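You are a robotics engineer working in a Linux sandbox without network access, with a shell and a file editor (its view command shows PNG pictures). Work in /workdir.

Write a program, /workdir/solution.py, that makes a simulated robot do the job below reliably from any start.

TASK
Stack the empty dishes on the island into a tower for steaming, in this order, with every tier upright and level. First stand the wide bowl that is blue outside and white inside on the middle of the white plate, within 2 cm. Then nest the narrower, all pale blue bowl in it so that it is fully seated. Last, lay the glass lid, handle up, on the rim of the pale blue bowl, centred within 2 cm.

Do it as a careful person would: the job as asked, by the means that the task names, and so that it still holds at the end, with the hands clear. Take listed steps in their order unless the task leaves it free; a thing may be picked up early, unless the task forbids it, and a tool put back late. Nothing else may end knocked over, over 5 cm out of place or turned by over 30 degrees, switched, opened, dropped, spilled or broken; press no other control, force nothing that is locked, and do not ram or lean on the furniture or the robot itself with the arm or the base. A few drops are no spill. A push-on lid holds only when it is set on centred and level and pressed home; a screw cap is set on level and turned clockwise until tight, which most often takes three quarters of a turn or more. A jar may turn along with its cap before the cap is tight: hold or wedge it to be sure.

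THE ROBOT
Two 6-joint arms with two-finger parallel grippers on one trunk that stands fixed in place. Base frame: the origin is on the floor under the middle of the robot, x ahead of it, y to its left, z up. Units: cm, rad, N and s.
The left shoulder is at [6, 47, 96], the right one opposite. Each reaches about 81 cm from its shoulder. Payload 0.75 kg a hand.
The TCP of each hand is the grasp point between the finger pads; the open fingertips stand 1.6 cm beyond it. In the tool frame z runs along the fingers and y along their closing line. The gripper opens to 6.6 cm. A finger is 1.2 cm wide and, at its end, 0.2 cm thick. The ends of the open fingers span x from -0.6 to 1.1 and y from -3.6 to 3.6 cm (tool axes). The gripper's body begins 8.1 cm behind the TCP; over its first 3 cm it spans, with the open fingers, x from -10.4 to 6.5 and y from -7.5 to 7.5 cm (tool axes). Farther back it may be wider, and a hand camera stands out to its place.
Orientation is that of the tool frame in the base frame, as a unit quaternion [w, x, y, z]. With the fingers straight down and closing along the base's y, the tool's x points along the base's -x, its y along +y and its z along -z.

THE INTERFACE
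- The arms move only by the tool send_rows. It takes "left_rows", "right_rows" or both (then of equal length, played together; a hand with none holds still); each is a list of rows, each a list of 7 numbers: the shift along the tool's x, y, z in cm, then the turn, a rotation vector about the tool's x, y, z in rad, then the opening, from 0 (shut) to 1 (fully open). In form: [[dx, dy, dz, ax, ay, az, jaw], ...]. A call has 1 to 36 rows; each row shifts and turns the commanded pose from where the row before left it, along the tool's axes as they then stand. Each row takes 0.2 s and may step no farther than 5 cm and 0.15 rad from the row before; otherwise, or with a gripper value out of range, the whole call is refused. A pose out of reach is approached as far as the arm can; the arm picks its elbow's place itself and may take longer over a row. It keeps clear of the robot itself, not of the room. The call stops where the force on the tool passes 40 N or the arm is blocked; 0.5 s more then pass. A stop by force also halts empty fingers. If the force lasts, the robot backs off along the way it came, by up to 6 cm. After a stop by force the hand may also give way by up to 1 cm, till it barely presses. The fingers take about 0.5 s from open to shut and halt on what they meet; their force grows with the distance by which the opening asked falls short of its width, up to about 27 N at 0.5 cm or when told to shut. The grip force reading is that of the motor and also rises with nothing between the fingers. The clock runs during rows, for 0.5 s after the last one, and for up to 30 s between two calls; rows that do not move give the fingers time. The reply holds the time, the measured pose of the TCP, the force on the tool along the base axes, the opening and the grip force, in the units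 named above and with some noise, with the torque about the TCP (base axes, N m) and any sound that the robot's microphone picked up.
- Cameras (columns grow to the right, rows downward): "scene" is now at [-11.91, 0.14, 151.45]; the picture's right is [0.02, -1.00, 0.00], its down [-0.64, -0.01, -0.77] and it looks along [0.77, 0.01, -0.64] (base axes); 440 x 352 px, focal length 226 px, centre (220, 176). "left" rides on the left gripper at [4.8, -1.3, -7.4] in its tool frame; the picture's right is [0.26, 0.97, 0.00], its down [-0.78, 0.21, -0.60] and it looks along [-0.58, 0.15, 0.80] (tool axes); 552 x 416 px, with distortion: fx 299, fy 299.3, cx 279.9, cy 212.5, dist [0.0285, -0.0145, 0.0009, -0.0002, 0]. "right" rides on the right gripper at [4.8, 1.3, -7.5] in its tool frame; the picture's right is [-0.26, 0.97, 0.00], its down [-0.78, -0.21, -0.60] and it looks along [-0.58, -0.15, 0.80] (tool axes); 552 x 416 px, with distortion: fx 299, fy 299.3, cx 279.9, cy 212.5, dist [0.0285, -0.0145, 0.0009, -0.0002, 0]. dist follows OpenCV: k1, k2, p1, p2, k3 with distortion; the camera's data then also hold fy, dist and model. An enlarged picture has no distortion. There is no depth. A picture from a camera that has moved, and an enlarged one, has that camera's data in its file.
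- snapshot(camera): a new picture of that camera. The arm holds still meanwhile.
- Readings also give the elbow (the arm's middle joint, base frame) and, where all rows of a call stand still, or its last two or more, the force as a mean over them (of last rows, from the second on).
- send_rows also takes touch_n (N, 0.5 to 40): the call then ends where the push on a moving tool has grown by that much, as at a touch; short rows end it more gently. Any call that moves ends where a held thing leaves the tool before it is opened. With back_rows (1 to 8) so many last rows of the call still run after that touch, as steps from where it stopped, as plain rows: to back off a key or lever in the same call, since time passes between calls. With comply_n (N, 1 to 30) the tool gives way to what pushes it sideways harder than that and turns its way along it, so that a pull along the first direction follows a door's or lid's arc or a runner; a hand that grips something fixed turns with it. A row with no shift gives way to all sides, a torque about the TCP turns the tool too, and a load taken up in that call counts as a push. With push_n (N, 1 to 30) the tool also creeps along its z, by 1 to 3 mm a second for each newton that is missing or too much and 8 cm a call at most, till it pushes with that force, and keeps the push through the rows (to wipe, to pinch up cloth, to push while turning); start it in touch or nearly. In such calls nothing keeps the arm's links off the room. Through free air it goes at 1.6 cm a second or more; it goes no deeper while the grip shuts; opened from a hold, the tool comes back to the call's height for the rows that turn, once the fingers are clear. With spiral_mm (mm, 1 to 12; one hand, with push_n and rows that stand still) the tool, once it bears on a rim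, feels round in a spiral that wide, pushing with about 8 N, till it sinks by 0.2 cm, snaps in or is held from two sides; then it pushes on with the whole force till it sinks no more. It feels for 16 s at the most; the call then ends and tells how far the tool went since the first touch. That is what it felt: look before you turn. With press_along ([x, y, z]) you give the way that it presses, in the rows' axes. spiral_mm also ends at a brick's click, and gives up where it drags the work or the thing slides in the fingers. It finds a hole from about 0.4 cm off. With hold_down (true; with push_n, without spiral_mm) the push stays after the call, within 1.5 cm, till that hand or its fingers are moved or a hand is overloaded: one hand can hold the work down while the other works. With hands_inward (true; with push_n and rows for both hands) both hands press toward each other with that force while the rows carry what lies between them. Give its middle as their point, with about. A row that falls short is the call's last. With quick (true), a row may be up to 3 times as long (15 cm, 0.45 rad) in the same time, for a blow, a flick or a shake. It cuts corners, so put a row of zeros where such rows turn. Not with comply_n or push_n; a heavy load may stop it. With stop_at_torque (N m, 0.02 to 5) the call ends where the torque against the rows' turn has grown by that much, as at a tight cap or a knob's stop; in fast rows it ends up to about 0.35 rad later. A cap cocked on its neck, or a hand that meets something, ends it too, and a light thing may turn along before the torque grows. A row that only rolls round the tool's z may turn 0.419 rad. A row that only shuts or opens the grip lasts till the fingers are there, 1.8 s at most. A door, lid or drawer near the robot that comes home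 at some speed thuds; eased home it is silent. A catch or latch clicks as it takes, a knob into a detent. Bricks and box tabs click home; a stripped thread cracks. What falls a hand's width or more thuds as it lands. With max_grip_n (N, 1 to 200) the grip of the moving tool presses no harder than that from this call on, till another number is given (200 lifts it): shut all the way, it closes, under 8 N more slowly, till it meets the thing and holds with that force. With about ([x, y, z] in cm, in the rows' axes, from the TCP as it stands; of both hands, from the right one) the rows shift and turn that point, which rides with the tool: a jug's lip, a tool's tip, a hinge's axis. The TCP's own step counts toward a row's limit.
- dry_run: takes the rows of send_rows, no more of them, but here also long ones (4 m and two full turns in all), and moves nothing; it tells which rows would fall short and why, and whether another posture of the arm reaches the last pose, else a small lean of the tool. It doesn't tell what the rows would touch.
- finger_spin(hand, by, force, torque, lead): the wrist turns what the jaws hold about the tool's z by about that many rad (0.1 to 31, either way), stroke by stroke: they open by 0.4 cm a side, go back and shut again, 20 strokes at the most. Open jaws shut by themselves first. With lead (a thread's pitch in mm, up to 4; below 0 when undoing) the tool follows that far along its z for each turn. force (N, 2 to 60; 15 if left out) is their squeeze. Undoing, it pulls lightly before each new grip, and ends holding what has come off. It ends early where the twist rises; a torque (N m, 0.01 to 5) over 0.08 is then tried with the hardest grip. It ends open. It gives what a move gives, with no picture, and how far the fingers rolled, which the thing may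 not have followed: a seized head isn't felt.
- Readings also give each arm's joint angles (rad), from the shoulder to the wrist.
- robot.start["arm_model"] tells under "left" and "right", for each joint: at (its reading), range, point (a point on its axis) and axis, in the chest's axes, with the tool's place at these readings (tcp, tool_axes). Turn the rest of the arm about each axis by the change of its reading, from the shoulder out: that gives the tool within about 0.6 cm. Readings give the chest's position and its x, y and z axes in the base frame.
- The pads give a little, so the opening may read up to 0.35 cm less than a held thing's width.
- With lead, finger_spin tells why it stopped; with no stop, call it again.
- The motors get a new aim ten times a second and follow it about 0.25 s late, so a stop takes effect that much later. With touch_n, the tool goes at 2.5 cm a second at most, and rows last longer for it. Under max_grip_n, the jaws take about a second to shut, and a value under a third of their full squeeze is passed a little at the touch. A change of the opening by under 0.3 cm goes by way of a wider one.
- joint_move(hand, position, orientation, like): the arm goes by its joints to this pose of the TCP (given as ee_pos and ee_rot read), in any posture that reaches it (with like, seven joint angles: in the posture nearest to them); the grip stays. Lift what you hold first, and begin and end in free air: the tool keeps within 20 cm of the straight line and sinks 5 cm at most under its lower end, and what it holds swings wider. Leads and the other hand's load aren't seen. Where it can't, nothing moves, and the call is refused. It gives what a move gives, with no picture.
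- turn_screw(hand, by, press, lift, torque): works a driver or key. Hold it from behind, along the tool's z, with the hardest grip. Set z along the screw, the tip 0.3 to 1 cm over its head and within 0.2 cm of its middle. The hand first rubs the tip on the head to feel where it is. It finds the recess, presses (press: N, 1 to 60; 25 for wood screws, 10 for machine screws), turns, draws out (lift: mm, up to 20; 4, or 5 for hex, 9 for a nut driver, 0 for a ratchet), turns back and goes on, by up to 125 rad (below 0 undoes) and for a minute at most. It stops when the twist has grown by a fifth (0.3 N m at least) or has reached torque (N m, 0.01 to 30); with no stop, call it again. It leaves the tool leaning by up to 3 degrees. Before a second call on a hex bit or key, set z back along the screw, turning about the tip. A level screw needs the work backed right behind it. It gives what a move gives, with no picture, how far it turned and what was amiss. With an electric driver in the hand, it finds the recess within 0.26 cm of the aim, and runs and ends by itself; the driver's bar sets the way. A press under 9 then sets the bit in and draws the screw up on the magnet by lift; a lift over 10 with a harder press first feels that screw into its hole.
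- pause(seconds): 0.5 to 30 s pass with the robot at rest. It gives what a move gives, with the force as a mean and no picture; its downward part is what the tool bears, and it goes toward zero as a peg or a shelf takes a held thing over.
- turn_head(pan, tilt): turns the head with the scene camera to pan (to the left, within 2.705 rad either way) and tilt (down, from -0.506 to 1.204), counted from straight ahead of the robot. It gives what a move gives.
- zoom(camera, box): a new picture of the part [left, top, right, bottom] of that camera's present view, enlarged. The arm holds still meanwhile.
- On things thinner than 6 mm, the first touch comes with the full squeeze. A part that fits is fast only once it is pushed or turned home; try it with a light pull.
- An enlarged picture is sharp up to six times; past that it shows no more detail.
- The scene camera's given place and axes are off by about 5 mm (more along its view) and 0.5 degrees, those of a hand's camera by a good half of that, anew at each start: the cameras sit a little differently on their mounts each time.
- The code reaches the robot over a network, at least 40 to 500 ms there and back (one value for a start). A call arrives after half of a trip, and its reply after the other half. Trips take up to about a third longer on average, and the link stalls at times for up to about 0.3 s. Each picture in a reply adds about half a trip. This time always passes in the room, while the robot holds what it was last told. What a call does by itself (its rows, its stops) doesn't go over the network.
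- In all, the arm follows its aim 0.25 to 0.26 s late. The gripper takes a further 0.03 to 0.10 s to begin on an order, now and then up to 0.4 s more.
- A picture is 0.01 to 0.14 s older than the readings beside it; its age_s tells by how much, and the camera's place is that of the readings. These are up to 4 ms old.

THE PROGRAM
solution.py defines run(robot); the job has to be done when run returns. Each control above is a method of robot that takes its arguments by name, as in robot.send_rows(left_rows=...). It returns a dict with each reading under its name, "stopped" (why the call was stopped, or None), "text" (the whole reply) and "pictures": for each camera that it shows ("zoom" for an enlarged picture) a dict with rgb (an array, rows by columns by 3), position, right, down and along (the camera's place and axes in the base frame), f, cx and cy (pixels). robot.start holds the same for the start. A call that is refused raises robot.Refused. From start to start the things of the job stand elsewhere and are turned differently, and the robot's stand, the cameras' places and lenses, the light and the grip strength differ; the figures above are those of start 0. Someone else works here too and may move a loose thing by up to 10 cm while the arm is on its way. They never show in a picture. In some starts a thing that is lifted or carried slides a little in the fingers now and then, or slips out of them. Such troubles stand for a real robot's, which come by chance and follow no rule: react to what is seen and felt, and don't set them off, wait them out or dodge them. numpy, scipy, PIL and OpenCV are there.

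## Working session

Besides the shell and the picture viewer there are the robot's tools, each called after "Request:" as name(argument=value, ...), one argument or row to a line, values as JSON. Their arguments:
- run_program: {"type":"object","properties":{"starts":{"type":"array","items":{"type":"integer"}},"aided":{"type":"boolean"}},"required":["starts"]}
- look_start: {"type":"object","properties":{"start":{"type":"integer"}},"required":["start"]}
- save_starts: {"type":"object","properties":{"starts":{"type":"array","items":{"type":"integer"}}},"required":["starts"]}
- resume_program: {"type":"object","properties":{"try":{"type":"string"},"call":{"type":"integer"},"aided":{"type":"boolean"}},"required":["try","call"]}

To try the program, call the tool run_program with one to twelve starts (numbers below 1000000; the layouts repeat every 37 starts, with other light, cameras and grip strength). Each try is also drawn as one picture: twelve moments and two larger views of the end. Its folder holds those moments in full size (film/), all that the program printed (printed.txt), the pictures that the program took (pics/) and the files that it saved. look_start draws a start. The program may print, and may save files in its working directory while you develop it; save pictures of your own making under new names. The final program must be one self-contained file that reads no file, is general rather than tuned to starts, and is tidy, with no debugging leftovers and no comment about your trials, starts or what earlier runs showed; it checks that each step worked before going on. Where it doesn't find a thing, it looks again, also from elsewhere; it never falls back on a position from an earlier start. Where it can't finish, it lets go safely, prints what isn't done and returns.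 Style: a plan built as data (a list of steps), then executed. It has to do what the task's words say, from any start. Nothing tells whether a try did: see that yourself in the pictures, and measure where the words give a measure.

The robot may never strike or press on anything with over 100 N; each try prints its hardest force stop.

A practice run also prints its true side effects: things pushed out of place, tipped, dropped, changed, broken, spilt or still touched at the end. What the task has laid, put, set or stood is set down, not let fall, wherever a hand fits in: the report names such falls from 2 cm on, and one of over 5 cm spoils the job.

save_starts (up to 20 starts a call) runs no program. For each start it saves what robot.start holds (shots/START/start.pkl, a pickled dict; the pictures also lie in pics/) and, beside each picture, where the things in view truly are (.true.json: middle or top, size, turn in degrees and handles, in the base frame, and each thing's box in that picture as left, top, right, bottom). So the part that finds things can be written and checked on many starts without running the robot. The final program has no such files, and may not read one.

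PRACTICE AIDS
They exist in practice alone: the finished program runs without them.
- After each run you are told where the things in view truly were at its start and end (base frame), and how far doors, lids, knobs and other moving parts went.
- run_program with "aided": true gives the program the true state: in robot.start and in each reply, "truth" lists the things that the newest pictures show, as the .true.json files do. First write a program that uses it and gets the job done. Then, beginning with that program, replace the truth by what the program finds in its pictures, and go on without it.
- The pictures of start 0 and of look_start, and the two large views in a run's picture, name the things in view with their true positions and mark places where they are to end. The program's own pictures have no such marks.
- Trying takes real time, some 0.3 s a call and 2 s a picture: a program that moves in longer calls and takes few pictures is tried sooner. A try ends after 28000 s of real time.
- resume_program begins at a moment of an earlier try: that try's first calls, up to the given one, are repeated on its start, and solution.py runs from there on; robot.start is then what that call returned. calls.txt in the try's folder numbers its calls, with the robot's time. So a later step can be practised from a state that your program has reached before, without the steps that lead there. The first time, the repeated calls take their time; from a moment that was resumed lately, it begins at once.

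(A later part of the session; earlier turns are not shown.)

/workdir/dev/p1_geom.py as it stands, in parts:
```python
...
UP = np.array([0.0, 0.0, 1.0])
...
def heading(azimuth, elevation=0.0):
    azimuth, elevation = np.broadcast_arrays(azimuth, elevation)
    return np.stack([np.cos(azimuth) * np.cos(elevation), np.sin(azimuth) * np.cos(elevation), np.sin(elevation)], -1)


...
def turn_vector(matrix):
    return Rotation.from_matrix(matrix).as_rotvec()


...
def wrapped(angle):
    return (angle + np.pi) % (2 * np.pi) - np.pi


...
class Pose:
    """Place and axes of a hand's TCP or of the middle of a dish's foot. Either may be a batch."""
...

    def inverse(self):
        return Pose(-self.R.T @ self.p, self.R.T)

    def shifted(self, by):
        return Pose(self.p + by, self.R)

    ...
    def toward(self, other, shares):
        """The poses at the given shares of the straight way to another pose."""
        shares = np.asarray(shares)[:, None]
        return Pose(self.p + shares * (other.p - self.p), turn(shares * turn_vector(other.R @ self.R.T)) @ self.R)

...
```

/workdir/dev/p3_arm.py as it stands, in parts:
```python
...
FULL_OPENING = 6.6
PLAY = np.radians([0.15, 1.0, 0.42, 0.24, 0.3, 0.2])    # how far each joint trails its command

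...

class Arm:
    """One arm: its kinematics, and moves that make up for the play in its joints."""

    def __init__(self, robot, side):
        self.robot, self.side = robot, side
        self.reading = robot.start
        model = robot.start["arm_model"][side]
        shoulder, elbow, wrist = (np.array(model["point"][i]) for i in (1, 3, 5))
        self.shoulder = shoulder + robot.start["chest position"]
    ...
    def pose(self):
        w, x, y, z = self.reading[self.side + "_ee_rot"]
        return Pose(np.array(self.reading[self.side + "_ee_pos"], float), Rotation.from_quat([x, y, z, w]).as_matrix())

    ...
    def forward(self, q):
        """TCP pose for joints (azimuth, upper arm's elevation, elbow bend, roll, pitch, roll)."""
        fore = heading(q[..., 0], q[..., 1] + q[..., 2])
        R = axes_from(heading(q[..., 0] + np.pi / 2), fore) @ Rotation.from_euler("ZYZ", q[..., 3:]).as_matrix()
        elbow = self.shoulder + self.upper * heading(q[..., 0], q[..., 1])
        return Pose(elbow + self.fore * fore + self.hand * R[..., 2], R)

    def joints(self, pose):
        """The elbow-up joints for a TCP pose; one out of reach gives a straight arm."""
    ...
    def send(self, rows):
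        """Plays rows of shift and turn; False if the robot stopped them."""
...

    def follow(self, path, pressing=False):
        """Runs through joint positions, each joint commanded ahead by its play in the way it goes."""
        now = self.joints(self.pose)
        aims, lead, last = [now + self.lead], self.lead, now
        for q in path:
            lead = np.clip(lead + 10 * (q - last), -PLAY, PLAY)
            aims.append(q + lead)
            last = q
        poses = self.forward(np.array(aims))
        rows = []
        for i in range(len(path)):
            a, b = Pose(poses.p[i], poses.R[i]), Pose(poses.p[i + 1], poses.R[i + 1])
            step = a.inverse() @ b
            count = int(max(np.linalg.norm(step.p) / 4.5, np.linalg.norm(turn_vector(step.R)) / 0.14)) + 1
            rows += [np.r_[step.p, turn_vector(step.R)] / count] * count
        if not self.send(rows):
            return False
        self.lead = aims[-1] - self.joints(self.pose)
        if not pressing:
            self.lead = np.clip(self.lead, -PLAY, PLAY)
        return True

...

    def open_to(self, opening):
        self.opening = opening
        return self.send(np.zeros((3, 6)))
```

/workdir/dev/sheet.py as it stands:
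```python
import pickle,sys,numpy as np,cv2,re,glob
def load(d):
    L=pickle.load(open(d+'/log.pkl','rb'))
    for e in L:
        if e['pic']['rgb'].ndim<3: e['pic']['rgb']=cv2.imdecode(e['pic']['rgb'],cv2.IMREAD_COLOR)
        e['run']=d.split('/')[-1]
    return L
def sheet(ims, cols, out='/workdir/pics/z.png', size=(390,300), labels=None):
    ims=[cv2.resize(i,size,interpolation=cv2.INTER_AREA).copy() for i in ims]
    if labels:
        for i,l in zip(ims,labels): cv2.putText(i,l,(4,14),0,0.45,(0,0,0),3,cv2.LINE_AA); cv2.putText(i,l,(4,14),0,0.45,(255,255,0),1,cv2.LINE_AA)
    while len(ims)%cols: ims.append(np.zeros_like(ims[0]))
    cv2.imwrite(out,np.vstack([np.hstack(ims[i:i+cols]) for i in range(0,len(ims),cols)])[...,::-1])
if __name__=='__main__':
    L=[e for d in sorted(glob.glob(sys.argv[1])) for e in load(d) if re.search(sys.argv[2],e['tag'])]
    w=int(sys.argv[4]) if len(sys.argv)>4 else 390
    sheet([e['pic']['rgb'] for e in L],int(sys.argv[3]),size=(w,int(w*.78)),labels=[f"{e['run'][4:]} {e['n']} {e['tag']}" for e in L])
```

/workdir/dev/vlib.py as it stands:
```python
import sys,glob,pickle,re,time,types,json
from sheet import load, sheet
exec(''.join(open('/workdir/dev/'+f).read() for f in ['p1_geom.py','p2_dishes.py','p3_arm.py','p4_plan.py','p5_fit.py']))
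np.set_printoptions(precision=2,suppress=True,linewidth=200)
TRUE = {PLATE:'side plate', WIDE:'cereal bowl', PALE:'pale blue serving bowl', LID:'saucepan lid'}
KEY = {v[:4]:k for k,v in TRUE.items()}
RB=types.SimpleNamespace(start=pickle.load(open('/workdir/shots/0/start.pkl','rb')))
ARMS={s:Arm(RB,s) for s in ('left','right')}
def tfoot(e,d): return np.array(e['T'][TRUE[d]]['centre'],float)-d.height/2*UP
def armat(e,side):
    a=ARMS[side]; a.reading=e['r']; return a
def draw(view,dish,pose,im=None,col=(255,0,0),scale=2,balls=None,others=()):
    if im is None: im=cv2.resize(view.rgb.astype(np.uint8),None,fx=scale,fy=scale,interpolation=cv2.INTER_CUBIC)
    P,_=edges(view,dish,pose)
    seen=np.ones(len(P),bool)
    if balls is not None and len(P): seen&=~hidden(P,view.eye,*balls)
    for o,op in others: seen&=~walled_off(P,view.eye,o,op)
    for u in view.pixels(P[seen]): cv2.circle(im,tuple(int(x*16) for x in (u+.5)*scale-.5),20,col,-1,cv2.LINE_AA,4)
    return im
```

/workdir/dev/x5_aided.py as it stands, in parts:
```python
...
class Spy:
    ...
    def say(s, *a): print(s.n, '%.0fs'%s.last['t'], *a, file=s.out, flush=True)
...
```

View /workdir/pics/z.png

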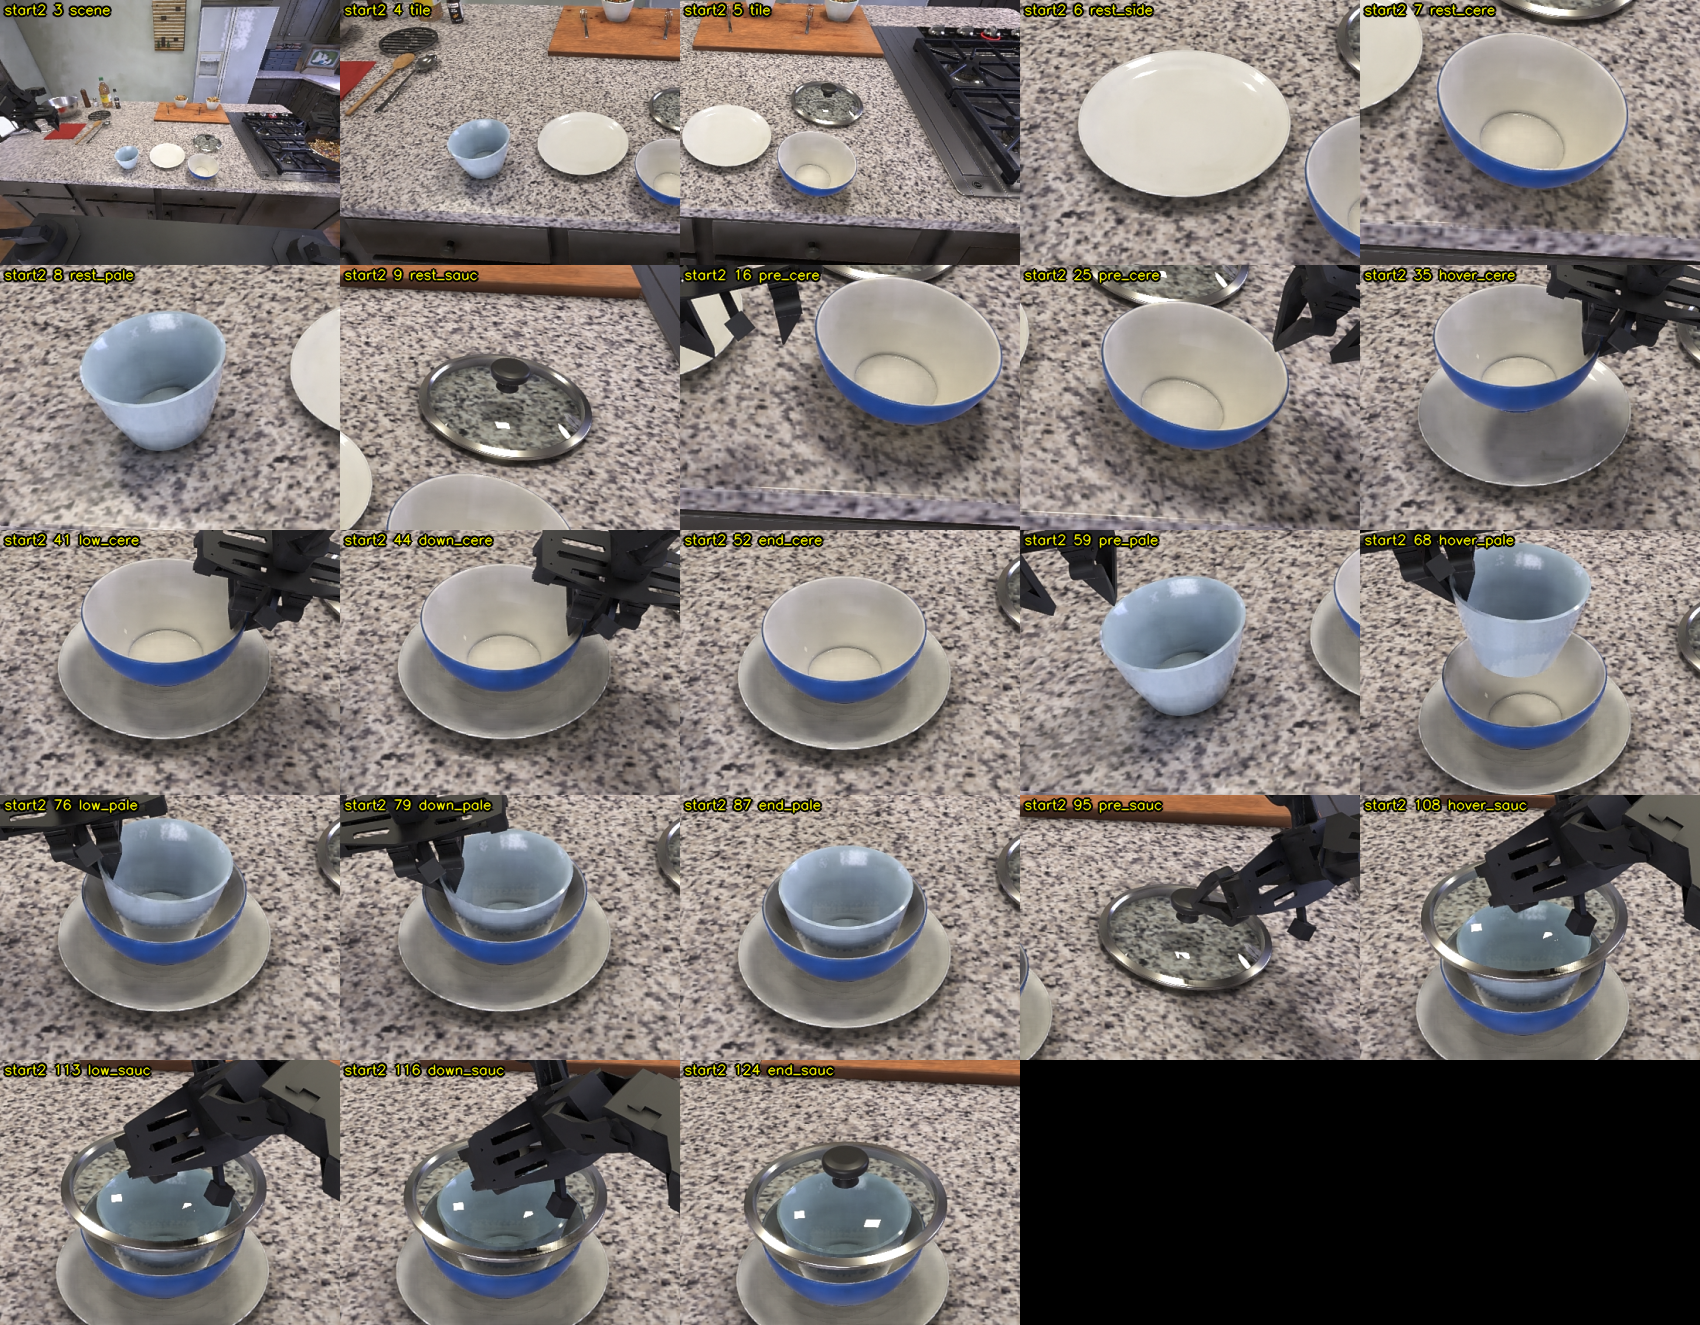

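```bash
cd /workdir/dev; cat > a5.py <<'E'
from vlib import *
for run in ['009_start1','009_start0']:
  st=pickle.load(open(f'/workdir/shots/{run[-1]}/start.pkl','rb')); rb=types.SimpleNamespace(start=st)
  A={s:Arm(rb,s) for s in ('left','right')}
  for s in A: print(s,A[s].shoulder,A[s].upper,A[s].fore,A[s].hand)
  for e in load('../runs/'+run):
    if not re.match('(ath|hoverh|lowh)',e['tag']): continue
    side=min(A,key=lambda s: np.linalg.norm(np.array(e['r'][s+'_ee_pos'])-e['pic']['position'])); a=A[side]; a.reading=e['r']
    m=1 if side=='right' else -1
    q=a.joints(a.pose); r=np.array(e['r'][side+'_joint angles'])[[0,1,3,4,5,6]]*[m,-1,-1,m,1,m]
    print(e['tag'].ljust(12),side[0],q,np.round(wrapped(q-r),3).tolist())
E
python3 a5.py; python3 -c "
import pickle;s=pickle.load(open('../shots/1/start.pkl','rb'));print(s['arm_model']['left']);print(s.keys())"
```

```text
left [ 5.99 47.   96.  ] 30.581272046793607 30.00149496275144 19.971304414083725
right [  5.99 -47.    96.  ] 30.586758572951137 29.994567841527573 19.98152646821558
ath_cere     l [-0.96  0.54 -0.6   0.32  0.71 -0.92] [-0.001, 1.374, 0.199, 0.002, 0.003, -0.002]
hoverh_cere  l [-0.93  0.55 -0.52  0.24  0.84 -0.8 ] [0.001, 1.375, 0.198, 0.0, 0.0, -0.001]
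lowh_cere    l [-0.41  0.54 -0.51 -0.28  0.87 -0.07] [0.001, 1.374, 0.196, -0.001, -0.002, -0.001]
ath_cere     l [-0.41  0.54 -0.54 -0.3   0.84 -0.07] [-0.0, 1.375, 0.195, 0.0, -0.003, -0.001]
hoverh_cere  l [-0.4   0.53 -0.43 -0.21  0.95 -0.19] [-0.001, 1.374, 0.196, 0.001, -0.002, -0.001]
lowh_cere    l [-0.19  0.35 -0.07 -0.33  1.16 -0.01] [0.0, 1.382, 0.181, -0.002, -0.01, 0.003]
ath_pale     l [-0.08  1.21 -1.71 -1.27  0.53  1.28] [-0.001, 1.375, 0.195, -0.004, -0.001, 0.005]
hoverh_pale  l [-0.28  0.48 -0.26 -0.08  0.86 -0.22] [-0.001, 1.375, 0.196, 0.003, -0.001, -0.003]
lowh_pale    l [-0.28  0.53 -0.38 -0.08  0.84 -0.2 ] [0.0, 1.377, 0.192, -0.0, -0.004, -0.001]
ath_sauc     r [ 0.51  0.48 -0.5   0.02  0.68 -0.02] [-0.0, 1.377, 0.195, 0.002, -0.001, 0.001]
hoverh_sauc  r [ 0.51  0.5  -0.48  0.05  0.73 -0.07] [0.001, 1.375, 0.195, -0.001, -0.003, 0.004]
lowh_sauc    r [ 0.95  0.89 -1.17 -0.6   0.54  0.79] [-0.001, 1.375, 0.193, -0.003, -0.003, 0.004]
ath_sauc     l [-1.03  0.83 -1.27  1.25  0.61 -1.57] [0.001, 1.376, 0.195, 0.002, -0.003, -0.002]
hoverh_sauc  l [-0.38  0.48 -0.26  0.04  0.78 -0.05] [0.001, 1.371, 0.202, -0.002, 0.003, -0.0]
lowh_sauc    l [-0.37  0.52 -0.33  0.02  0.76 -0.04] [0.0, 1.375, 0.196, 0.0, -0.002, -0.0]
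left [ 5.99 47.01 96.01] 30.584097174839084 29.99749322860162 19.971634885506997
right [  5.99 -46.99  96.01] 30.58805976193979 29.997869924379632 19.981361314985527
ath_cere     r [ 0.2   0.98 -1.18  0.36  1.38 -0.05] [-0.001, 1.376, 0.194, -0.002, -0.002, 0.001]
hoverh_cere  r [ 0.59  0.69 -0.6   0.3   1.52  0.42] [0.001, 1.375, 0.196, -0.0, -0.002, 0.003]
lowh_cere    r [ 0.59  0.69 -0.64  0.31  1.48  0.41] [-0.001, 1.376, 0.195, 0.0, -0.002, 0.001]
ath_cere     l [-0.97  0.63 -0.69 -0.13  0.83  0.76] [0.001, 1.375, 0.197, -0.003, 0.0, 0.0]
hoverh_cere  l [-0.94  0.63 -0.57 -0.13  0.96  0.76] [-0.001, 1.374, 0.198, -0.002, -0.003, -0.001]
lowh_cere    l [-0.58  0.54 -0.43 -0.37  1.1   1.15] [-0.0, 1.375, 0.2, 0.001, 0.001, -0.001]
ath_pale     l [-0.19  1.04 -1.47 -1.11  0.47  1.05] [0.0, 1.376, 0.195, -0.005, -0.001, 0.005]
hoverh_pale  l [-0.55  0.52 -0.24  0.03  0.87 -0.35] [-0.001, 1.375, 0.193, 0.001, -0.004, -0.003]
lowh_pale    l [-0.55  0.52 -0.34  0.02  0.8  -0.35] [-0.001, 1.374, 0.197, 0.0, -0.001, -0.001]
ath_sauc     r [ 0.39  0.51 -0.66  0.3   0.4  -0.35] [0.001, 1.375, 0.196, 0.003, -0.0, -0.001]
hoverh_sauc  r [ 0.38  0.54 -0.44  0.26  0.68 -0.31] [0.0, 1.375, 0.192, 0.004, -0.003, -0.003]
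lowh_sauc    r [ 0.41  0.56 -0.66  0.25  0.57 -0.3 ] [0.001, 1.375, 0.195, -0.001, -0.003, 0.0]
ath_sauc     l [-1.05  0.6  -0.88  1.18  0.51 -1.37] [0.0, 1.374, 0.197, 0.003, 0.001, -0.003]
hoverh_sauc  l [-0.59  0.56 -0.39 -0.19  0.62  0.2 ] [-0.001, 1.375, 0.194, -0.001, -0.002, 0.001]
lowh_sauc    l [-0.59  0.56 -0.47 -0.19  0.56  0.2 ] [0.0, 1.372, 0.2, 0.001, 0.001, -0.001]
{'at': [1.04563, 0.35221, 0.0, 0.70511, 0.00035, 2.09579, 1.04458], 'range': [[-3.05433, 3.05433], [-1.81514, 1.22173], [0.0, 0.0], [0.03491, 3.10669], [-3.05433, 3.05433], [-1.8326, 2.19911], [-3.05433, 3.05433]], 'point': [[6.0, 47.0, -4.8], [6.0, 47.0, 0.0], [6.0, 47.0, 0.0], [13.99, 33.21, 26.1], [22.73, 18.14, 35.93], [27.09, 10.6, 40.84], [27.03, 10.7, 30.37]], 'axis': [[0.0, 0.0, -1.0], [0.8652, 0.5014, 0.0], [0.0, 0.0, 0.0], [0.8652, 0.5014, 0.0], [-0.4367, 0.7536, -0.4913], [0.8653, 0.5013, -0.0003], [0.006, -0.0098, 0.9999]], 'slides': [False, False, False, False, False, False, False], 'tcp': [26.98, 10.8, 20.87], 'tool_axes': [[-1.0, 0.0004, 0.0052], [0.0004, 1.0, 0.0098], [-0.0052, 0.0098, -0.9999]]}
dict_keys(['stopped', 'text', 't', 'left_ee_pos', 'left_ee_rot', 'left_ft_force', 'left_moment', 'left_width', 'left_grasp_force', 'left_joint angles', 'left_elbow', 'right_ee_pos', 'right_ee_rot', 'right_ft_force', 'right_moment', 'right_width', 'right_grasp_force', 'right_joint angles', 'right_elbow', 'chest position', 'chest axes', 'head pan, tilt', 'pictures', 'arm_model'])
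```

```bash
cd /workdir/dev; python3 - <<'E'
s=open('p3_arm.py').read()
a=s.index('    def follow(self'); b=s.index('    def open_to')
s=s[:a]+'''    def follow(self, path, hump, pressing=False):
        """Runs through joint positions, each joint commanded ahead by its play in the way it goes."""
        last = self.joints(self.pose)
        aims, lead = [last + self.lead], self.lead
        for q, way in in_turns(last, path, hump):
            if way and (way * lead[1:3] < 0.5 * PLAY[1:3]).any():
                lead = np.r_[lead[0], way * PLAY[1:3], lead[3:]]
                aims += [aims[-1]] * PAUSE + [last + lead]
            lead = np.clip(lead + 10 * (q - last), -PLAY, PLAY)
            aims.append(q + lead)
            last = q
        poses = self.forward(np.array(aims))
        rows = []
        for i in range(1, len(aims)):
            step = poses[i - 1].inverse() @ poses[i]
            count = int(max(np.linalg.norm(step.p) / 4.5, np.linalg.norm(turn_vector(step.R)) / 0.14)) + 1
            rows += [np.r_[step.p, turn_vector(step.R)] / count] * count
        if not self.send(rows):
            return False
        self.lead = aims[-1] - self.joints(self.pose)
        if not pressing:
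            self.lead = np.clip(self.lead, -PLAY, PLAY)
        return True

    def line(self, goal, step=1.5, pressing=False):
        """Moves the TCP straight to a pose, by `step` a row."""
        for _ in range(TRIES):
            start = self.pose
            length = max(np.linalg.norm(goal.p - start.p), 30 * np.linalg.norm(turn_vector(goal.R @ start.R.T)))
            count = int(length / step) + 1
            if self.follow(self.joints(start.toward(goal, np.arange(1, count + 1) / count)), step, pressing):
                return True
        return False

    def reach(self, goal, step=1.5, within=0.2):
        """Moves straight to a pose and corrects what is missing."""
        for _ in range(4):
            if not self.line(goal, step):
                return False
            if np.linalg.norm(self.pose.p - goal.p) < within:
                break
        return np.linalg.norm(self.pose.p - goal.p) < 1.5

    def swing(self, goal):
        """Moves the empty hand to a pose by its joints."""
        for _ in range(TRIES):
            start, end = self.joints(self.pose), self.joints(goal)
            count = int(np.abs((end - start) * [1.3, 1, 1, 0.6, 0.8, 0.6]).max() / 0.06) + 1
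            if self.follow(np.linspace(start, end, count + 1)[1:], 3.0):
                return True
        return False

'''+s[b:]
s=s.replace('''class Arm:''','''def in_turns(last, path, hump):
    """The joint path, and with each point the common way (1 up, -1 down, 0 any) of shoulder and elbow.

    In a nearly straight arm the friction of these two reads as a large force while they turn against each other.
    There they take turns instead, in stairs that raise the hand by at most `hump`.
    """
    for q in path:
        shoulder, elbow = (q - last)[1:3] * [58.0, 30.0]
        if max(q[2], last[2]) < -STRETCHED:
            yield q, 0
        elif shoulder * elbow > 0 or min(abs(shoulder), abs(elbow)) < 0.05:
            yield q, np.sign(shoulder + elbow)
        else:
            stairs = np.linspace(last, q, int(min(abs(shoulder), abs(elbow)) / hump) + 2)
            for a, b in zip(stairs, stairs[1:]):
                top, rise = (a + b) / 2, np.abs(b - a)[1:3] / 2
                top[1:3] += rise
                top[4] += rise.sum() * np.cos(top[3])
                yield top, 1
                yield b, -1
        last = q


class Arm:''')
s=s.replace('''PLAY = np''','''TRIES = 4
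PAUSE = 1
STRETCHED = 0.9                                         # bend of the elbow under which the arm is nearly straight
PLAY = np''')
open('p3_arm.py','w').write(s)
s=open('p1_geom.py').read()
s=s.replace('''    def inverse(self):''','''    def __getitem__(self, index):
        return Pose(self.p[index], self.R[index])

    def inverse(self):''')
open('p1_geom.py','w').write(s)
E
cat > x8.py <<'E'

def run(robot):
    global PAUSE, STRETCHED
    b = Spy(robot)
    arms=[Arm(b,'left'),Arm(b,'right')]
    for a in arms: a.swing(a.home)
    for a in arms:
      az=-0.6*np.sign(a.shoulder[1])
      P=lambda bend,el=0.42: a.forward(np.array([az, el+bend/2, -bend, 0, 1.0, 0]))
      a.swing(P(1.0))
      for STRETCHED,PAUSE,step in ((0,0,1.5),(.9,0,1.0),(.9,1,1.0),(.9,0,2.5),(.9,1,2.5)):
        b.say('CASE',a.side,STRETCHED,PAUSE,step)
        for g in (P(.35),P(.35).shifted(-5*UP),P(.35),P(1.0)):
            ok=a.line(g,step); b.say('  ',ok,a.pose.p-g.p,np.degrees(turn_vector(a.pose.R@g.R.T)),a.reading[a.side+'_ft_force'])
      a.swing(a.home)
E
cat > build.sh <<'E'
#!/bin/bash
cd /workdir/dev; cat "$@" > ../solution.py
E
chmod +x build.sh; ./build.sh p1_geom.py p2_dishes.py p3_arm.py x5_aided.py x8.py; python3 -c "import ast;ast.parse(open('../solution.py').read())"
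```

```text
(no output)
```

Request:
run_program(
  starts=[1,26],
  aided=true,
)

```text
start 1: the program ran to its end; ended at 443 s after 85 calls; force stops 9, the hardest at 40 N; side effects: none; picture: runs/011_start1/film.png
truly, at the start (base frame, cm): cereal bowl middle [47.4, -14.6, 94.8], turned -172.0 degrees; side plate middle [66.9, 10.3, 92.4], turned 4.0 degrees; pale blue serving bowl middle [53.0, 28.6, 95.6], turned -90.0 degrees; spare bowl top [47.4, -14.6, 92.2], turned -172.0 degrees; saucepan lid middle [69.0, -11.4, 94.3], turned -90.0 degrees; vent key middle [43.1, -25.2, 92.0], slid to -0.0 (shut 0.0, open 0.2)
truly, at the end (base frame, cm): cereal bowl middle [51.8, -10.9, 94.8], turned -179.0 degrees; side plate middle [66.9, 10.3, 92.4], turned 4.0 degrees; pale blue serving bowl middle [53.0, 28.6, 95.6], turned -90.0 degrees; spare bowl top [51.8, -10.9, 92.2], turned -179.0 degrees; saucepan lid middle [69.0, -11.4, 94.3], turned -90.0 degrees; skillet middle [53.3, -52.4, 100.5], turned 100.0 degrees; near burner grate middle [56.8, -52.1, 94.1], turned -90.0 degrees
truly, parts that move: vent key slides from 0 (shut) to 2 (open) mm: -0 at the start, -0 to -0 on the way, -0 at the end; island spoon drawer slides from 0 (shut) to 360 (open) mm: 0 at the start, 0 to 0 on the way, 0 at the end; island utensil drawer slides from 0 (shut) to 360 (open) mm: 0 at the start, 0 to 0 on the way, 0 at the end; downdraft vent slides from 0 (shut) to 200 (open) mm: -0 at the start, -0 to -0 on the way, -0 at the end

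start 26: the program ran to its end; ended at 435 s after 80 calls; force stops 1, the hardest at 40 N; side effects: serving bowl tipped; picture: runs/011_start26/film.png
truly, at the start (base frame, cm): cereal bowl middle [52.5, -18.2, 94.8], turned 65.0 degrees; side plate middle [65.0, 2.9, 92.4], turned -90.0 degrees; pale blue serving bowl middle [58.0, 22.9, 95.6], turned -90.0 degrees; spare bowl top [52.5, -18.2, 92.2], turned 65.0 degrees; saucepan lid middle [74.0, -17.1, 94.3], turned -90.0 degrees; skillet middle [58.3, -57.4, 100.5], turned 100.0 degrees; near burner grate middle [61.8, -57.1, 94.1], turned -90.0 degrees
truly, at the end (base frame, cm): cereal bowl middle [51.4, -16.2, 94.8], turned 39.0 degrees; side plate middle [65.0, 2.9, 92.4], turned -90.0 degrees; pale blue serving bowl middle [55.3, 32.0, 96.1], turned -57.0 degrees; spare bowl top [51.4, -16.2, 92.2], turned 39.0 degrees; saucepan lid middle [74.0, -17.1, 94.3], turned -90.0 degrees; skillet middle [58.3, -57.4, 100.5], turned 100.0 degrees; near burner grate middle [61.8, -57.1, 94.1], turned -90.0 degrees
truly, parts that move: island spoon drawer slides from 0 (shut) to 360 (open) mm: 0 at the start, 0 to 0 on the way, 0 at the end; island utensil drawer slides from 0 (shut) to 360 (open) mm: 0 at the start, 0 to 0 on the way, 0 at the end; downdraft vent slides from 0 (shut) to 200 (open) mm: -0 at the start, -0 to -0 on the way, -0 at the end
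```

```bash
cd /workdir; for s in 1 26; do cut -c1-110 runs/011_start$s/log.txt; done
```

```text
7 44s CASE left 0 0 1.5
8 47s    True [ 0.27 -0.2  -0.52] [0.61 0.19 0.  ] [-29.2, 20.2, -11.8]
9 48s    True [ 0.23 -0.34 -2.9 ] [ 1.6   2.08 -0.32] [31.5, -23.1, 4.3]
10 50s    True [-0.1   0.31 -0.47] [0.29 0.02 0.01] [-19.1, 11.3, -11.1]
11 51s STOP stopped in row 3 (left hand): the force on the tool passed its limit at 40 N (the readings are fro
12 54s    True [ 0.26  0.02 -1.22] [0.84 0.51 0.14] [21.6, -14.2, 2.2]
12 54s CASE left 0.9 0 1.0
15 73s    True [-0.29 -0.08  0.12] [ 0.19  0.16 -0.53] [-5.8, 3.1, 4.1]
16 77s STOP stopped in row 15 (left hand): the force on the tool passed its limit at 40 N (the readings are fr
17 80s    True [ 0.14 -0.21 -0.52] [ 0.02  0.75 -0.07] [9.6, -4.9, 6.9]
18 84s    True [-0.12 -0.1  -1.21] [ 0.24  0.57 -0.07] [3.4, -1.2, 6.6]
19 88s STOP stopped in row 15 (left hand): the force on the tool passed its limit at 40 N (the readings are fr
22 105s    True [ 0.22 -0.01 -1.17] [ 0.48  0.37 -0.06] [19.8, -14.2, 0.9]
22 105s CASE left 0.9 1 1.0
26 134s    True [-0.41 -0.12 -0.34] [ 0.29  1.09 -0.1 ] [-18.8, 12.0, -4.3]
27 137s STOP stopped in row 11 (left hand): the force on the tool passed its limit at 40 N (the readings are f
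28 144s    True [ 0.05  0.07 -0.7 ] [ 0.24  0.57 -0.07] [10.9, -9.0, 7.1]
29 150s    True [-0.01  0.03 -0.77] [0.96 0.77 0.22] [-22.6, 15.3, -5.5]
30 154s STOP stopped in row 16 (left hand): the force on the tool passed its limit at 40 N (the readings are f
34 184s    True [ 0.14  0.04 -1.12] [0.55 1.07 0.  ] [20.4, -13.7, 2.2]
34 184s CASE left 0.9 0 2.5
35 191s    True [-0.26 -0.1  -0.46] [0.82 1.04 0.1 ] [-26.9, 19.7, -10.2]
36 194s    True [ 0.26 -0.31 -1.11] [ 0.24  0.41 -0.18] [14.8, -11.4, 6.4]
37 197s    True [ 0.05  0.24 -1.44] [0.92 0.94 0.43] [-23.5, 16.3, -7.0]
38 199s STOP stopped in row 7 (left hand): the force on the tool passed its limit at 40 N (the readings are fr
39 206s    True [ 0.21 -0.32 -1.58] [ 0.16  0.58 -0.04] [20.0, -13.1, 1.2]
39 206s CASE left 0.9 1 2.5
41 218s    True [-0.01  0.4  -0.48] [ 0.72  0.42 -0.09] [6.5, -4.6, 6.4]
42 221s    True [-0.12  0.08 -0.76] [0.71 0.85 0.23] [14.0, -8.7, 6.8]
43 225s    True [-0.12  0.06 -0.43] [ 0.24  0.41 -0.18] [-23.7, 15.3, -7.3]
45 238s    True [ 0.22 -0.21 -0.32] [ 0.02 -0.25 -0.02] [20.4, -14.8, 1.8]
47 246s CASE right 0 0 1.5
48 249s    True [ 0.04  0.27 -2.08] [-1.26  1.5   0.29] [-27.4, -18.5, -10.9]
49 250s    True [ 0.03  0.37 -2.46] [-0.92  1.92  0.09] [29.6, 20.5, 4.0]
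50 252s    True [-0.12 -0.3   0.66] [ 0.17 -0.38  0.13] [-28.4, -18.5, -11.9]
51 254s    True [ 0.21 -0.14 -0.26] [-0.36 -0.47  0.15] [19.5, 13.1, 2.4]
51 254s CASE right 0.9 0 1.0
54 276s    True [-0.17 -0.01 -0.36] [0.07 0.66 0.2 ] [1.8, 0.7, 4.8]
55 279s STOP stopped in row 11 (right hand): the force on the tool passed its limit at 40 N (the readings are 
56 282s    True [ 0.21  0.13 -1.87] [-0.42  1.32 -0.05] [14.7, 10.7, 7.1]
57 286s    True [ 0.07  0.13 -1.65] [-0.87  1.4   0.05] [-28.4, -19.9, -10.3]
60 308s    True [ 0.25 -0.11 -1.  ] [-0.51  0.47  0.07] [21.2, 14.3, 2.8]
60 308s CASE right 0.9 1 1.0
64 337s    True [-0.09 -0.06 -0.03] [-0.44  0.67 -0.14] [-12.5, -8.7, -1.8]
65 345s    True [ 0.25  0.05 -1.02] [-0.19  0.74 -0.15] [8.9, 6.3, 7.5]
66 352s    True [ 0.11  0.1  -1.4 ] [-0.83  0.39  0.05] [5.7, 3.2, 6.7]
71 385s    True [ 0.13 -0.17 -0.81] [ 0.03  0.52 -0.15] [19.3, 12.8, 1.4]
71 385s CASE right 0.9 0 2.5
73 394s    True [-0.25 -0.23 -0.79] [-0.66  1.08  0.08] [-16.0, -12.6, -4.4]
74 396s STOP stopped in row 7 (right hand): the force on the tool passed its limit at 40 N (the readings are f
75 398s    True [ 0.12  0.07 -1.15] [-0.49  0.87  0.13] [9.2, 5.8, 6.8]
76 400s    True [ 0.13  0.13 -1.62] [-0.89  0.9  -0.16] [8.7, 4.4, 7.0]
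77 402s STOP stopped in row 7 (right hand): the force on the tool passed its limit at 40 N (the readings are f
78 410s    True [ 0.26  0.16 -1.27] [-0.42  0.76 -0.14] [21.0, 14.2, 0.7]
78 410s CASE right 0.9 1 2.5
80 421s    True [-0.24  0.02 -0.07] [-0.45  0.46  0.36] [-15.8, -10.7, -4.1]
81 424s    True [0.13 0.17 0.69] [ 0.45 -0.78  0.05] [4.5, 4.2, 6.9]
82 427s    True [-0.25 -0.29  0.02] [ 0.12 -0.01  0.28] [4.9, 3.5, 7.8]
84 438s    True [ 0.36  0.16 -1.06] [-0.45  0.37 -0.05] [20.5, 13.2, 2.7]
5 28s CASE left 0 0 1.5
6 30s    True [-0.03 -0.33 -1.4 ] [ 0.81  1.04 -0.14] [-21.4, 14.9, -6.5]
7 32s    True [ 0.11 -0.47 -1.83] [ 0.67  1.3  -0.26] [25.9, -20.0, 3.6]
8 33s    True [-0.09  0.18  0.08] [ 0.36 -0.11  0.07] [-19.4, 13.6, -9.3]
9 36s    True [0.13 0.09 0.32] [-0.4  -0.58  0.28] [17.4, -11.5, 2.4]
9 36s CASE left 0.9 0 1.0
12 58s    True [-0.33 -0.17 -0.08] [ 0.28  0.4  -0.28] [-2.5, 2.4, 2.9]
13 63s    True [-0.03 -0.14 -0.45] [0.12 0.5  0.15] [8.1, -4.8, 5.7]
14 68s    True [ 0.06  0.06 -0.33] [0.36 0.58 0.25] [-7.0, 5.1, 0.9]
17 89s    True [ 0.03 -0.16  0.3 ] [-0.51 -1.51 -0.92] [17.4, -11.1, 7.8]
17 89s CASE left 0.9 1 1.0
21 119s    True [-0.06  0.51 -1.44] [1.35 1.99 0.48] [-17.8, 12.5, -4.9]
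22 126s    True [-0.07  0.06 -1.05] [0.39 0.52 0.12] [8.1, -2.4, 5.7]
24 135s    True [ 0.05  0.12 -0.52] [0.04 0.41 0.26] [-8.0, 5.5, 0.5]
29 168s    True [ 0.04 -0.03 -0.07] [-0.04 -0.75 -0.37] [17.9, -12.4, 1.2]
29 168s CASE left 0.9 0 2.5
31 177s    True [-0.13  0.23 -0.43] [0.27 0.83 0.04] [3.2, -2.3, 7.5]
32 179s    True [ 0.15  0.1  -1.34] [1.11 1.1  0.11] [7.2, -3.4, 5.8]
33 182s    True [-0.2   0.07 -1.65] [ 0.84  1.14 -0.16] [-17.9, 12.3, -4.0]
35 190s    True [ 0.35 -0.13 -0.27] [-0.28 -0.77  0.07] [16.5, -11.2, 1.0]
35 190s CASE left 0.9 1 2.5
37 204s    True [-0.15  0.09 -0.47] [ 0.76  0.9  -0.16] [-8.7, 6.5, 0.4]
38 207s    True [ 0.21 -0.12  0.26] [-0.14 -0.34  0.15] [2.7, -2.1, 5.7]
39 210s    True [ 0.05  0.08 -1.4 ] [ 0.81  1.04 -0.14] [-22.2, 14.9, -6.6]
41 222s    True [ 0.15 -0.09 -0.49] [ 0.07 -0.29 -0.27] [17.5, -10.7, 0.8]
43 231s CASE right 0 0 1.5
44 233s    True [ 0.12  0.22 -1.45] [-0.95  0.84  0.32] [-28.0, -19.7, -10.1]
45 235s    True [ 0.22  0.15 -2.22] [-0.87  1.71 -0.19] [15.8, 11.8, -0.9]
46 236s    True [ 0.11 -0.04 -0.69] [-0.54 -0.01 -0.03] [-14.3, -11.3, -9.9]
47 239s    True [-0.05 -0.13  1.06] [ 0.62 -0.75 -0.48] [19.7, 14.2, 1.9]
47 239s CASE right 0.9 0 1.0
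50 260s    True [-0.35  0.17  0.98] [ 0.14 -0.05  0.56] [-22.2, -13.9, -7.6]
51 266s    True [ 0.2  -0.1   0.39] [ 0.26 -0.73 -0.13] [10.1, 6.9, 6.2]
52 272s    True [-0.11  0.21 -0.23] [0.14 0.26 0.32] [-24.9, -18.5, -9.1]
55 293s    True [ 0.22 -0.04 -0.3 ] [ 0.11 -0.32  0.04] [20.9, 13.2, 1.4]
55 293s CASE right 0.9 1 1.0
59 324s    True [-0.18  0.08 -0.49] [-0.26  0.61 -0.21] [9.8, 7.1, 8.2]
60 327s STOP stopped in row 11 (right hand): the force on the tool passed its limit at 40 N (the readings are 
61 332s    True [ 0.17 -0.1  -0.27] [-0.46  0.17 -0.35] [4.3, 4.3, 6.4]
62 340s    True [-0.17  0.19 -1.11] [-0.72  0.7   0.8 ] [-20.2, -13.2, -5.0]
67 373s    True [ 0.18 -0.05 -0.49] [-0.1   0.1  -0.09] [19.0, 13.0, 1.2]
67 373s CASE right 0.9 0 2.5
69 382s    True [-0.13 -0.04  0.03] [-0.38  0.42 -0.38] [-12.9, -9.9, -1.7]
70 385s    True [ 0.16  0.15 -0.45] [0.15 0.04 0.15] [7.3, 5.0, 6.0]
71 388s    True [-0.11 -0.05 -0.91] [-0.61  0.72 -0.07] [-21.3, -14.3, -5.9]
73 397s    True [ 0.11  0.02 -0.47] [ 0.49 -0.32  0.01] [13.5, 9.3, -1.5]
73 397s CASE right 0.9 1 2.5
75 411s    True [-0.21 -0.05 -0.59] [-0.52  0.64  0.06] [3.9, 2.9, 6.4]
76 414s    True [ 0.1   0.05 -0.31] [0.2  0.55 0.01] [4.1, 3.9, 7.8]
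77 418s    True [-0.05 -0.06 -1.09] [-0.91  1.17 -0.02] [-18.0, -13.0, -4.7]
79 431s    True [ 0.13  0.31 -0.86] [0.05 0.27 0.08] [17.9, 11.9, 0.2]
```

View /workdir/runs/011_start26/film.png

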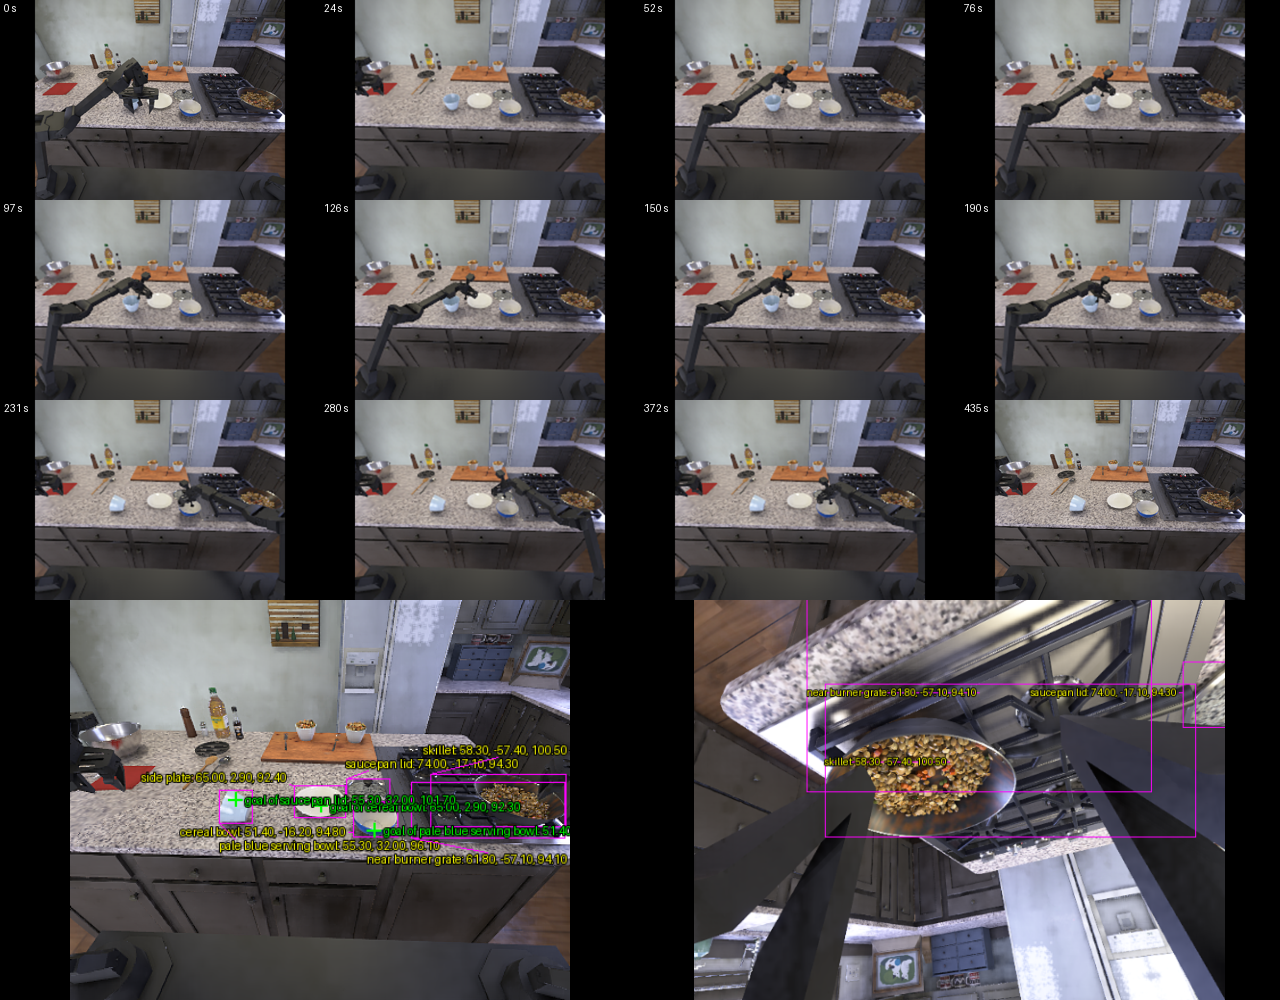

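```bash
cd /workdir/dev; cat > x9.py <<'E'

def run(robot):
    b = Spy(robot)
    a=Arm(b,'left'); rec=[]
    C=[a.pose]
    def to(q, n, tag):
        q0=a.joints(C[0]); rows=[]
        for qq in np.linspace(q0,q,n+1)[1:]:
            P=a.forward(qq); s=C[0].inverse()@P; C[0]=P; rows.append(np.r_[s.p,turn_vector(s.R)])
        ok=a.send(rows)
        m=a.joints(a.pose); f=np.array(a.reading['left_ft_force'])
        b.say(tag, 'bend %.2f'%m[2], 'lead', np.degrees(q-m), 'F %.0f %.0f'%(f@heading(m[0]),f[2]), 'dp', C[0].p-a.pose.p)
        if not ok: C[0]=a.pose
    Q=lambda bend,el=0.6: np.array([-0.6, el+bend/2, -bend, 0, 1.0, 0])
    to(Q(1.0),30,'init')
    for be in (.9,.8,.7,.6,.5,.4,.35,.3): to(Q(be),2,'out')
    for d in ((1,1),(1,1),(-1,-1),(-1,-1),(1,0),(1,0),(0,-1),(0,-1),(-1,0),(-1,0),(0,1),(0,1)):
        to(a.joints(C[0])+np.array([0,d[0],d[1],0,d[0]+d[1],0])*0.03,2,str(d))
    for be in (.35,.4,.5,.6,.7,.8,.9,1.0): to(Q(be),2,'in')
    b.say(a.reading['text'])
E
./build.sh p1_geom.py p2_dishes.py p3_arm.py x5_aided.py x9.py
```

```text
(no output)
```

Request:
run_program(
  starts=[1],
  aided=true,
)

```text
start 1: the program ran to its end; ended at 39 s after 29 calls; force stops 2, the hardest at 40 N; side effects: none; picture: runs/012_start1/film.png
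truly, at the start (base frame, cm): cereal bowl middle [47.4, -14.6, 94.8], turned -172.0 degrees; side plate middle [66.9, 10.3, 92.4], turned 4.0 degrees; pale blue serving bowl middle [53.0, 28.6, 95.6], turned -90.0 degrees; spare bowl top [47.4, -14.6, 92.2], turned -172.0 degrees; saucepan lid middle [69.0, -11.4, 94.3], turned -90.0 degrees; vent key middle [43.1, -25.2, 92.0], slid to -0.0 (shut 0.0, open 0.2)
truly, at the end (base frame, cm): cereal bowl middle [47.4, -14.6, 94.8], turned -172.0 degrees; side plate middle [66.9, 10.3, 92.4], turned 4.0 degrees; pale blue serving bowl middle [53.0, 28.6, 95.6], turned -90.0 degrees; spare bowl top [47.4, -14.6, 92.2], turned -172.0 degrees; saucepan lid middle [69.0, -11.4, 94.3], turned -90.0 degrees; vent key middle [43.1, -25.2, 92.0], slid to -0.0 (shut 0.0, open 0.2); island spoon drawer middle [55.4, 6.0, 75.5], slid to 0.0 (shut 0.0, open 36.0)
truly, parts that move: vent key slides from 0 (shut) to 2 (open) mm: -0 at the start, -0 to -0 on the way, -0 at the end; island spoon drawer slides from 0 (shut) to 360 (open) mm: 0 at the start, 0 to 0 on the way, 0 at the end
```

```bash
cd /workdir; cut -c1-260 runs/012_start1/log.txt
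```

```text
1 7s init bend -1.00 lead [-0.11  1.64 -0.27  0.74 -0.23 -0.  ] F 26 8 dp [-0.27  0.31  1.47]
2 8s out bend -0.91 lead [-0.06 -0.52  0.46  0.58 -0.28 -0.09] F -23 -12 dp [ 0.31 -0.08 -0.12]
3 9s out bend -0.81 lead [-0.23 -0.69  0.67  0.77 -0.25 -0.37] F -25 -12 dp [ 0.3  -0.22 -0.15]
4 10s out bend -0.72 lead [-0.29 -0.75  0.96  0.64 -0.17 -0.09] F -25 -12 dp [ 0.25 -0.32 -0.03]
5 11s out bend -0.60 lead [-0.24 -0.25  0.08  0.58 -0.42 -0.02] F -5 1 dp [ 0.1  -0.18 -0.1 ]
6 12s out bend -0.51 lead [-0.26 -0.57  0.56  0.56 -0.3  -0.07] F -31 -17 dp [ 0.17 -0.27 -0.12]
7 14s out bend -0.41 lead [-0.23 -0.36  0.29  0.48 -0.45 -0.03] F -25 -12 dp [ 0.12 -0.23 -0.06]
8 15s out bend -0.34 lead [-0.22 -0.01 -0.39  0.46 -0.67  0.14] F -33 -18 dp [ 0.05 -0.17 -0.11]
9 16s out bend -0.32 lead [-0.21 -0.7   1.06  0.51 -0.11  0.08] F -22 -10 dp [ 0.17 -0.22  0.04]
10 17s (1, 1) bend -0.28 lead [-0.35  1.41  0.38  0.78  0.01 -0.09] F -10 -13 dp [-0.61  0.23  1.89]
11 18s (1, 1) bend -0.24 lead [-0.36  2.38 -0.08  0.66 -0.19  0.05] F -1 -10 dp [-0.99  0.44  2.65]
12 19s (-1, -1) bend -0.26 lead [-0.33  0.64 -0.53  0.63 -0.65  0.08] F 1 1 dp [-0.2  -0.07  0.52]
13 20s (-1, -1) bend -0.29 lead [-0.31 -0.43 -0.64  0.62 -0.74 -0.01] F 5 9 dp [ 0.19 -0.34 -0.77]
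14 22s (1, 0) bend -0.31 lead [-0.34  0.85  0.42  0.7   0.4   0.02] F 3 -1 dp [-0.48  0.1   1.17]
15 23s (1, 0) bend -0.30 lead [-0.33  1.99  0.28  0.61  0.32  0.08] F 18 4 dp [-0.89  0.38  2.37]
16 24s (0, -1) bend -0.31 lead [-0.36  2.07 -1.04  0.79 -0.75 -0.12] F 32 17 dp [-0.67  0.25  1.78]
17 25s STOP stopped in row 2 (left hand): the force on the tool passed its limit at 40 N (the readings are from after the stop); the commanded pose is now the measured one
17 25s (0, -1) bend -0.34 lead [-0.36  2.04 -1.1   0.73 -1.17 -0.07] F -3 -4 dp [-0.6   0.17  1.83]
18 26s (-1, 0) bend -0.35 lead [ 0.08 -1.03  0.29 -0.12 -0.21  0.12] F -12 -3 dp [ 0.39 -0.19 -0.92]
19 27s (-1, 0) bend -0.34 lead [ 0.08 -1.01  0.01 -0.13 -0.31  0.07] F -9 -1 dp [ 0.38 -0.18 -1.08]
20 28s (0, 1) bend -0.33 lead [ 0.09 -0.9   1.18 -0.12  0.52  0.03] F -29 -16 dp [ 0.22 -0.07 -0.3 ]
21 29s (0, 1) bend -0.31 lead [ 0.03 -0.97  1.64 -0.03  0.67  0.03] F -27 -16 dp [ 0.18 -0.09 -0.07]
22 31s STOP stopped in row 2 (left hand): the force on the tool passed its limit at 40 N (the readings are from after the stop); the commanded pose is now the measured one
22 31s in bend -0.36 lead [-0.22  1.31  0.31  0.25  0.27 -0.07] F -7 -2 dp [-0.57  0.17  1.68]
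23 32s in bend -0.39 lead [-0.19  2.11 -0.57  0.1   0.41  0.16] F 36 13 dp [-0.82  0.34  1.87]
24 33s in bend -0.49 lead [-0.09  1.93 -0.56 -0.21 -0.22  0.13] F 36 16 dp [-0.64  0.23  1.81]
25 34s in bend -0.59 lead [-0.13  3.54 -0.79 -0.04 -0.15 -0.  ] F 35 14 dp [-1.05  0.53  3.36]
26 36s in bend -0.70 lead [-0.11  3.17 -0.24 -0.02  0.28 -0.02] F 33 13 dp [-0.94  0.48  3.18]
27 37s in bend -0.78 lead [-0.13  3.38 -0.86 -0.06 -0.08  0.03] F 29 10 dp [-0.96  0.47  2.94]
28 38s in bend -0.90 lead [-0.13  2.95 -0.13 -0.04  0.12 -0.  ] F 28 9 dp [-0.75  0.34  2.89]
29 39s in bend -0.99 lead [-0.11  3.19 -0.55 -0.13  0.13  0.07] F 26 8 dp [-0.83  0.39  2.72]
29 39s t: 39.0
left_ee_pos: [53.15, 14.91, 107.89]
left_ee_rot: [0.295, 0.28, 0.909, -0.09]
left_ft_force: [21.7, -14.9, 7.5]
left_moment: [0.32, 0.34, -0.01]
left_width: 6.59
left_grasp_force: 0.0
left_joint angles: [0.597, 0.33, 0.0, 1.189, 0.0, 0.998, -0.002]
left_elbow: [18.43, 38.42, 122.61]
right_ee_pos: [26.84, -11.02, 116.99]
right_ee_rot: [-0.003, -0.001, 1.0, -0.004]
right_ft_force: [-0.7, -0.2, -0.2]
right_moment: [0.03, -0.07, -0.04]
right_width: 6.61
right_grasp_force: 0.1
right_joint angles: [1.045, 0.34, 0.0, 0.721, 0.002, 2.091, 1.044]
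right_elbow: [13.95, -33.57, 122.3]
left joints allow a turn about the tool's z of: [2.967, -2.967]
chest position: [-0.01, -0.0, 96.0]
chest axes: [[1.0, 0.0, 0.0], [0.0, 1.0, 0.0], [0.0, 0.0, 1.0]]
head pan, tilt: [-0.016, 0.593]
stops so far: 2, the hardest at 40 N
```

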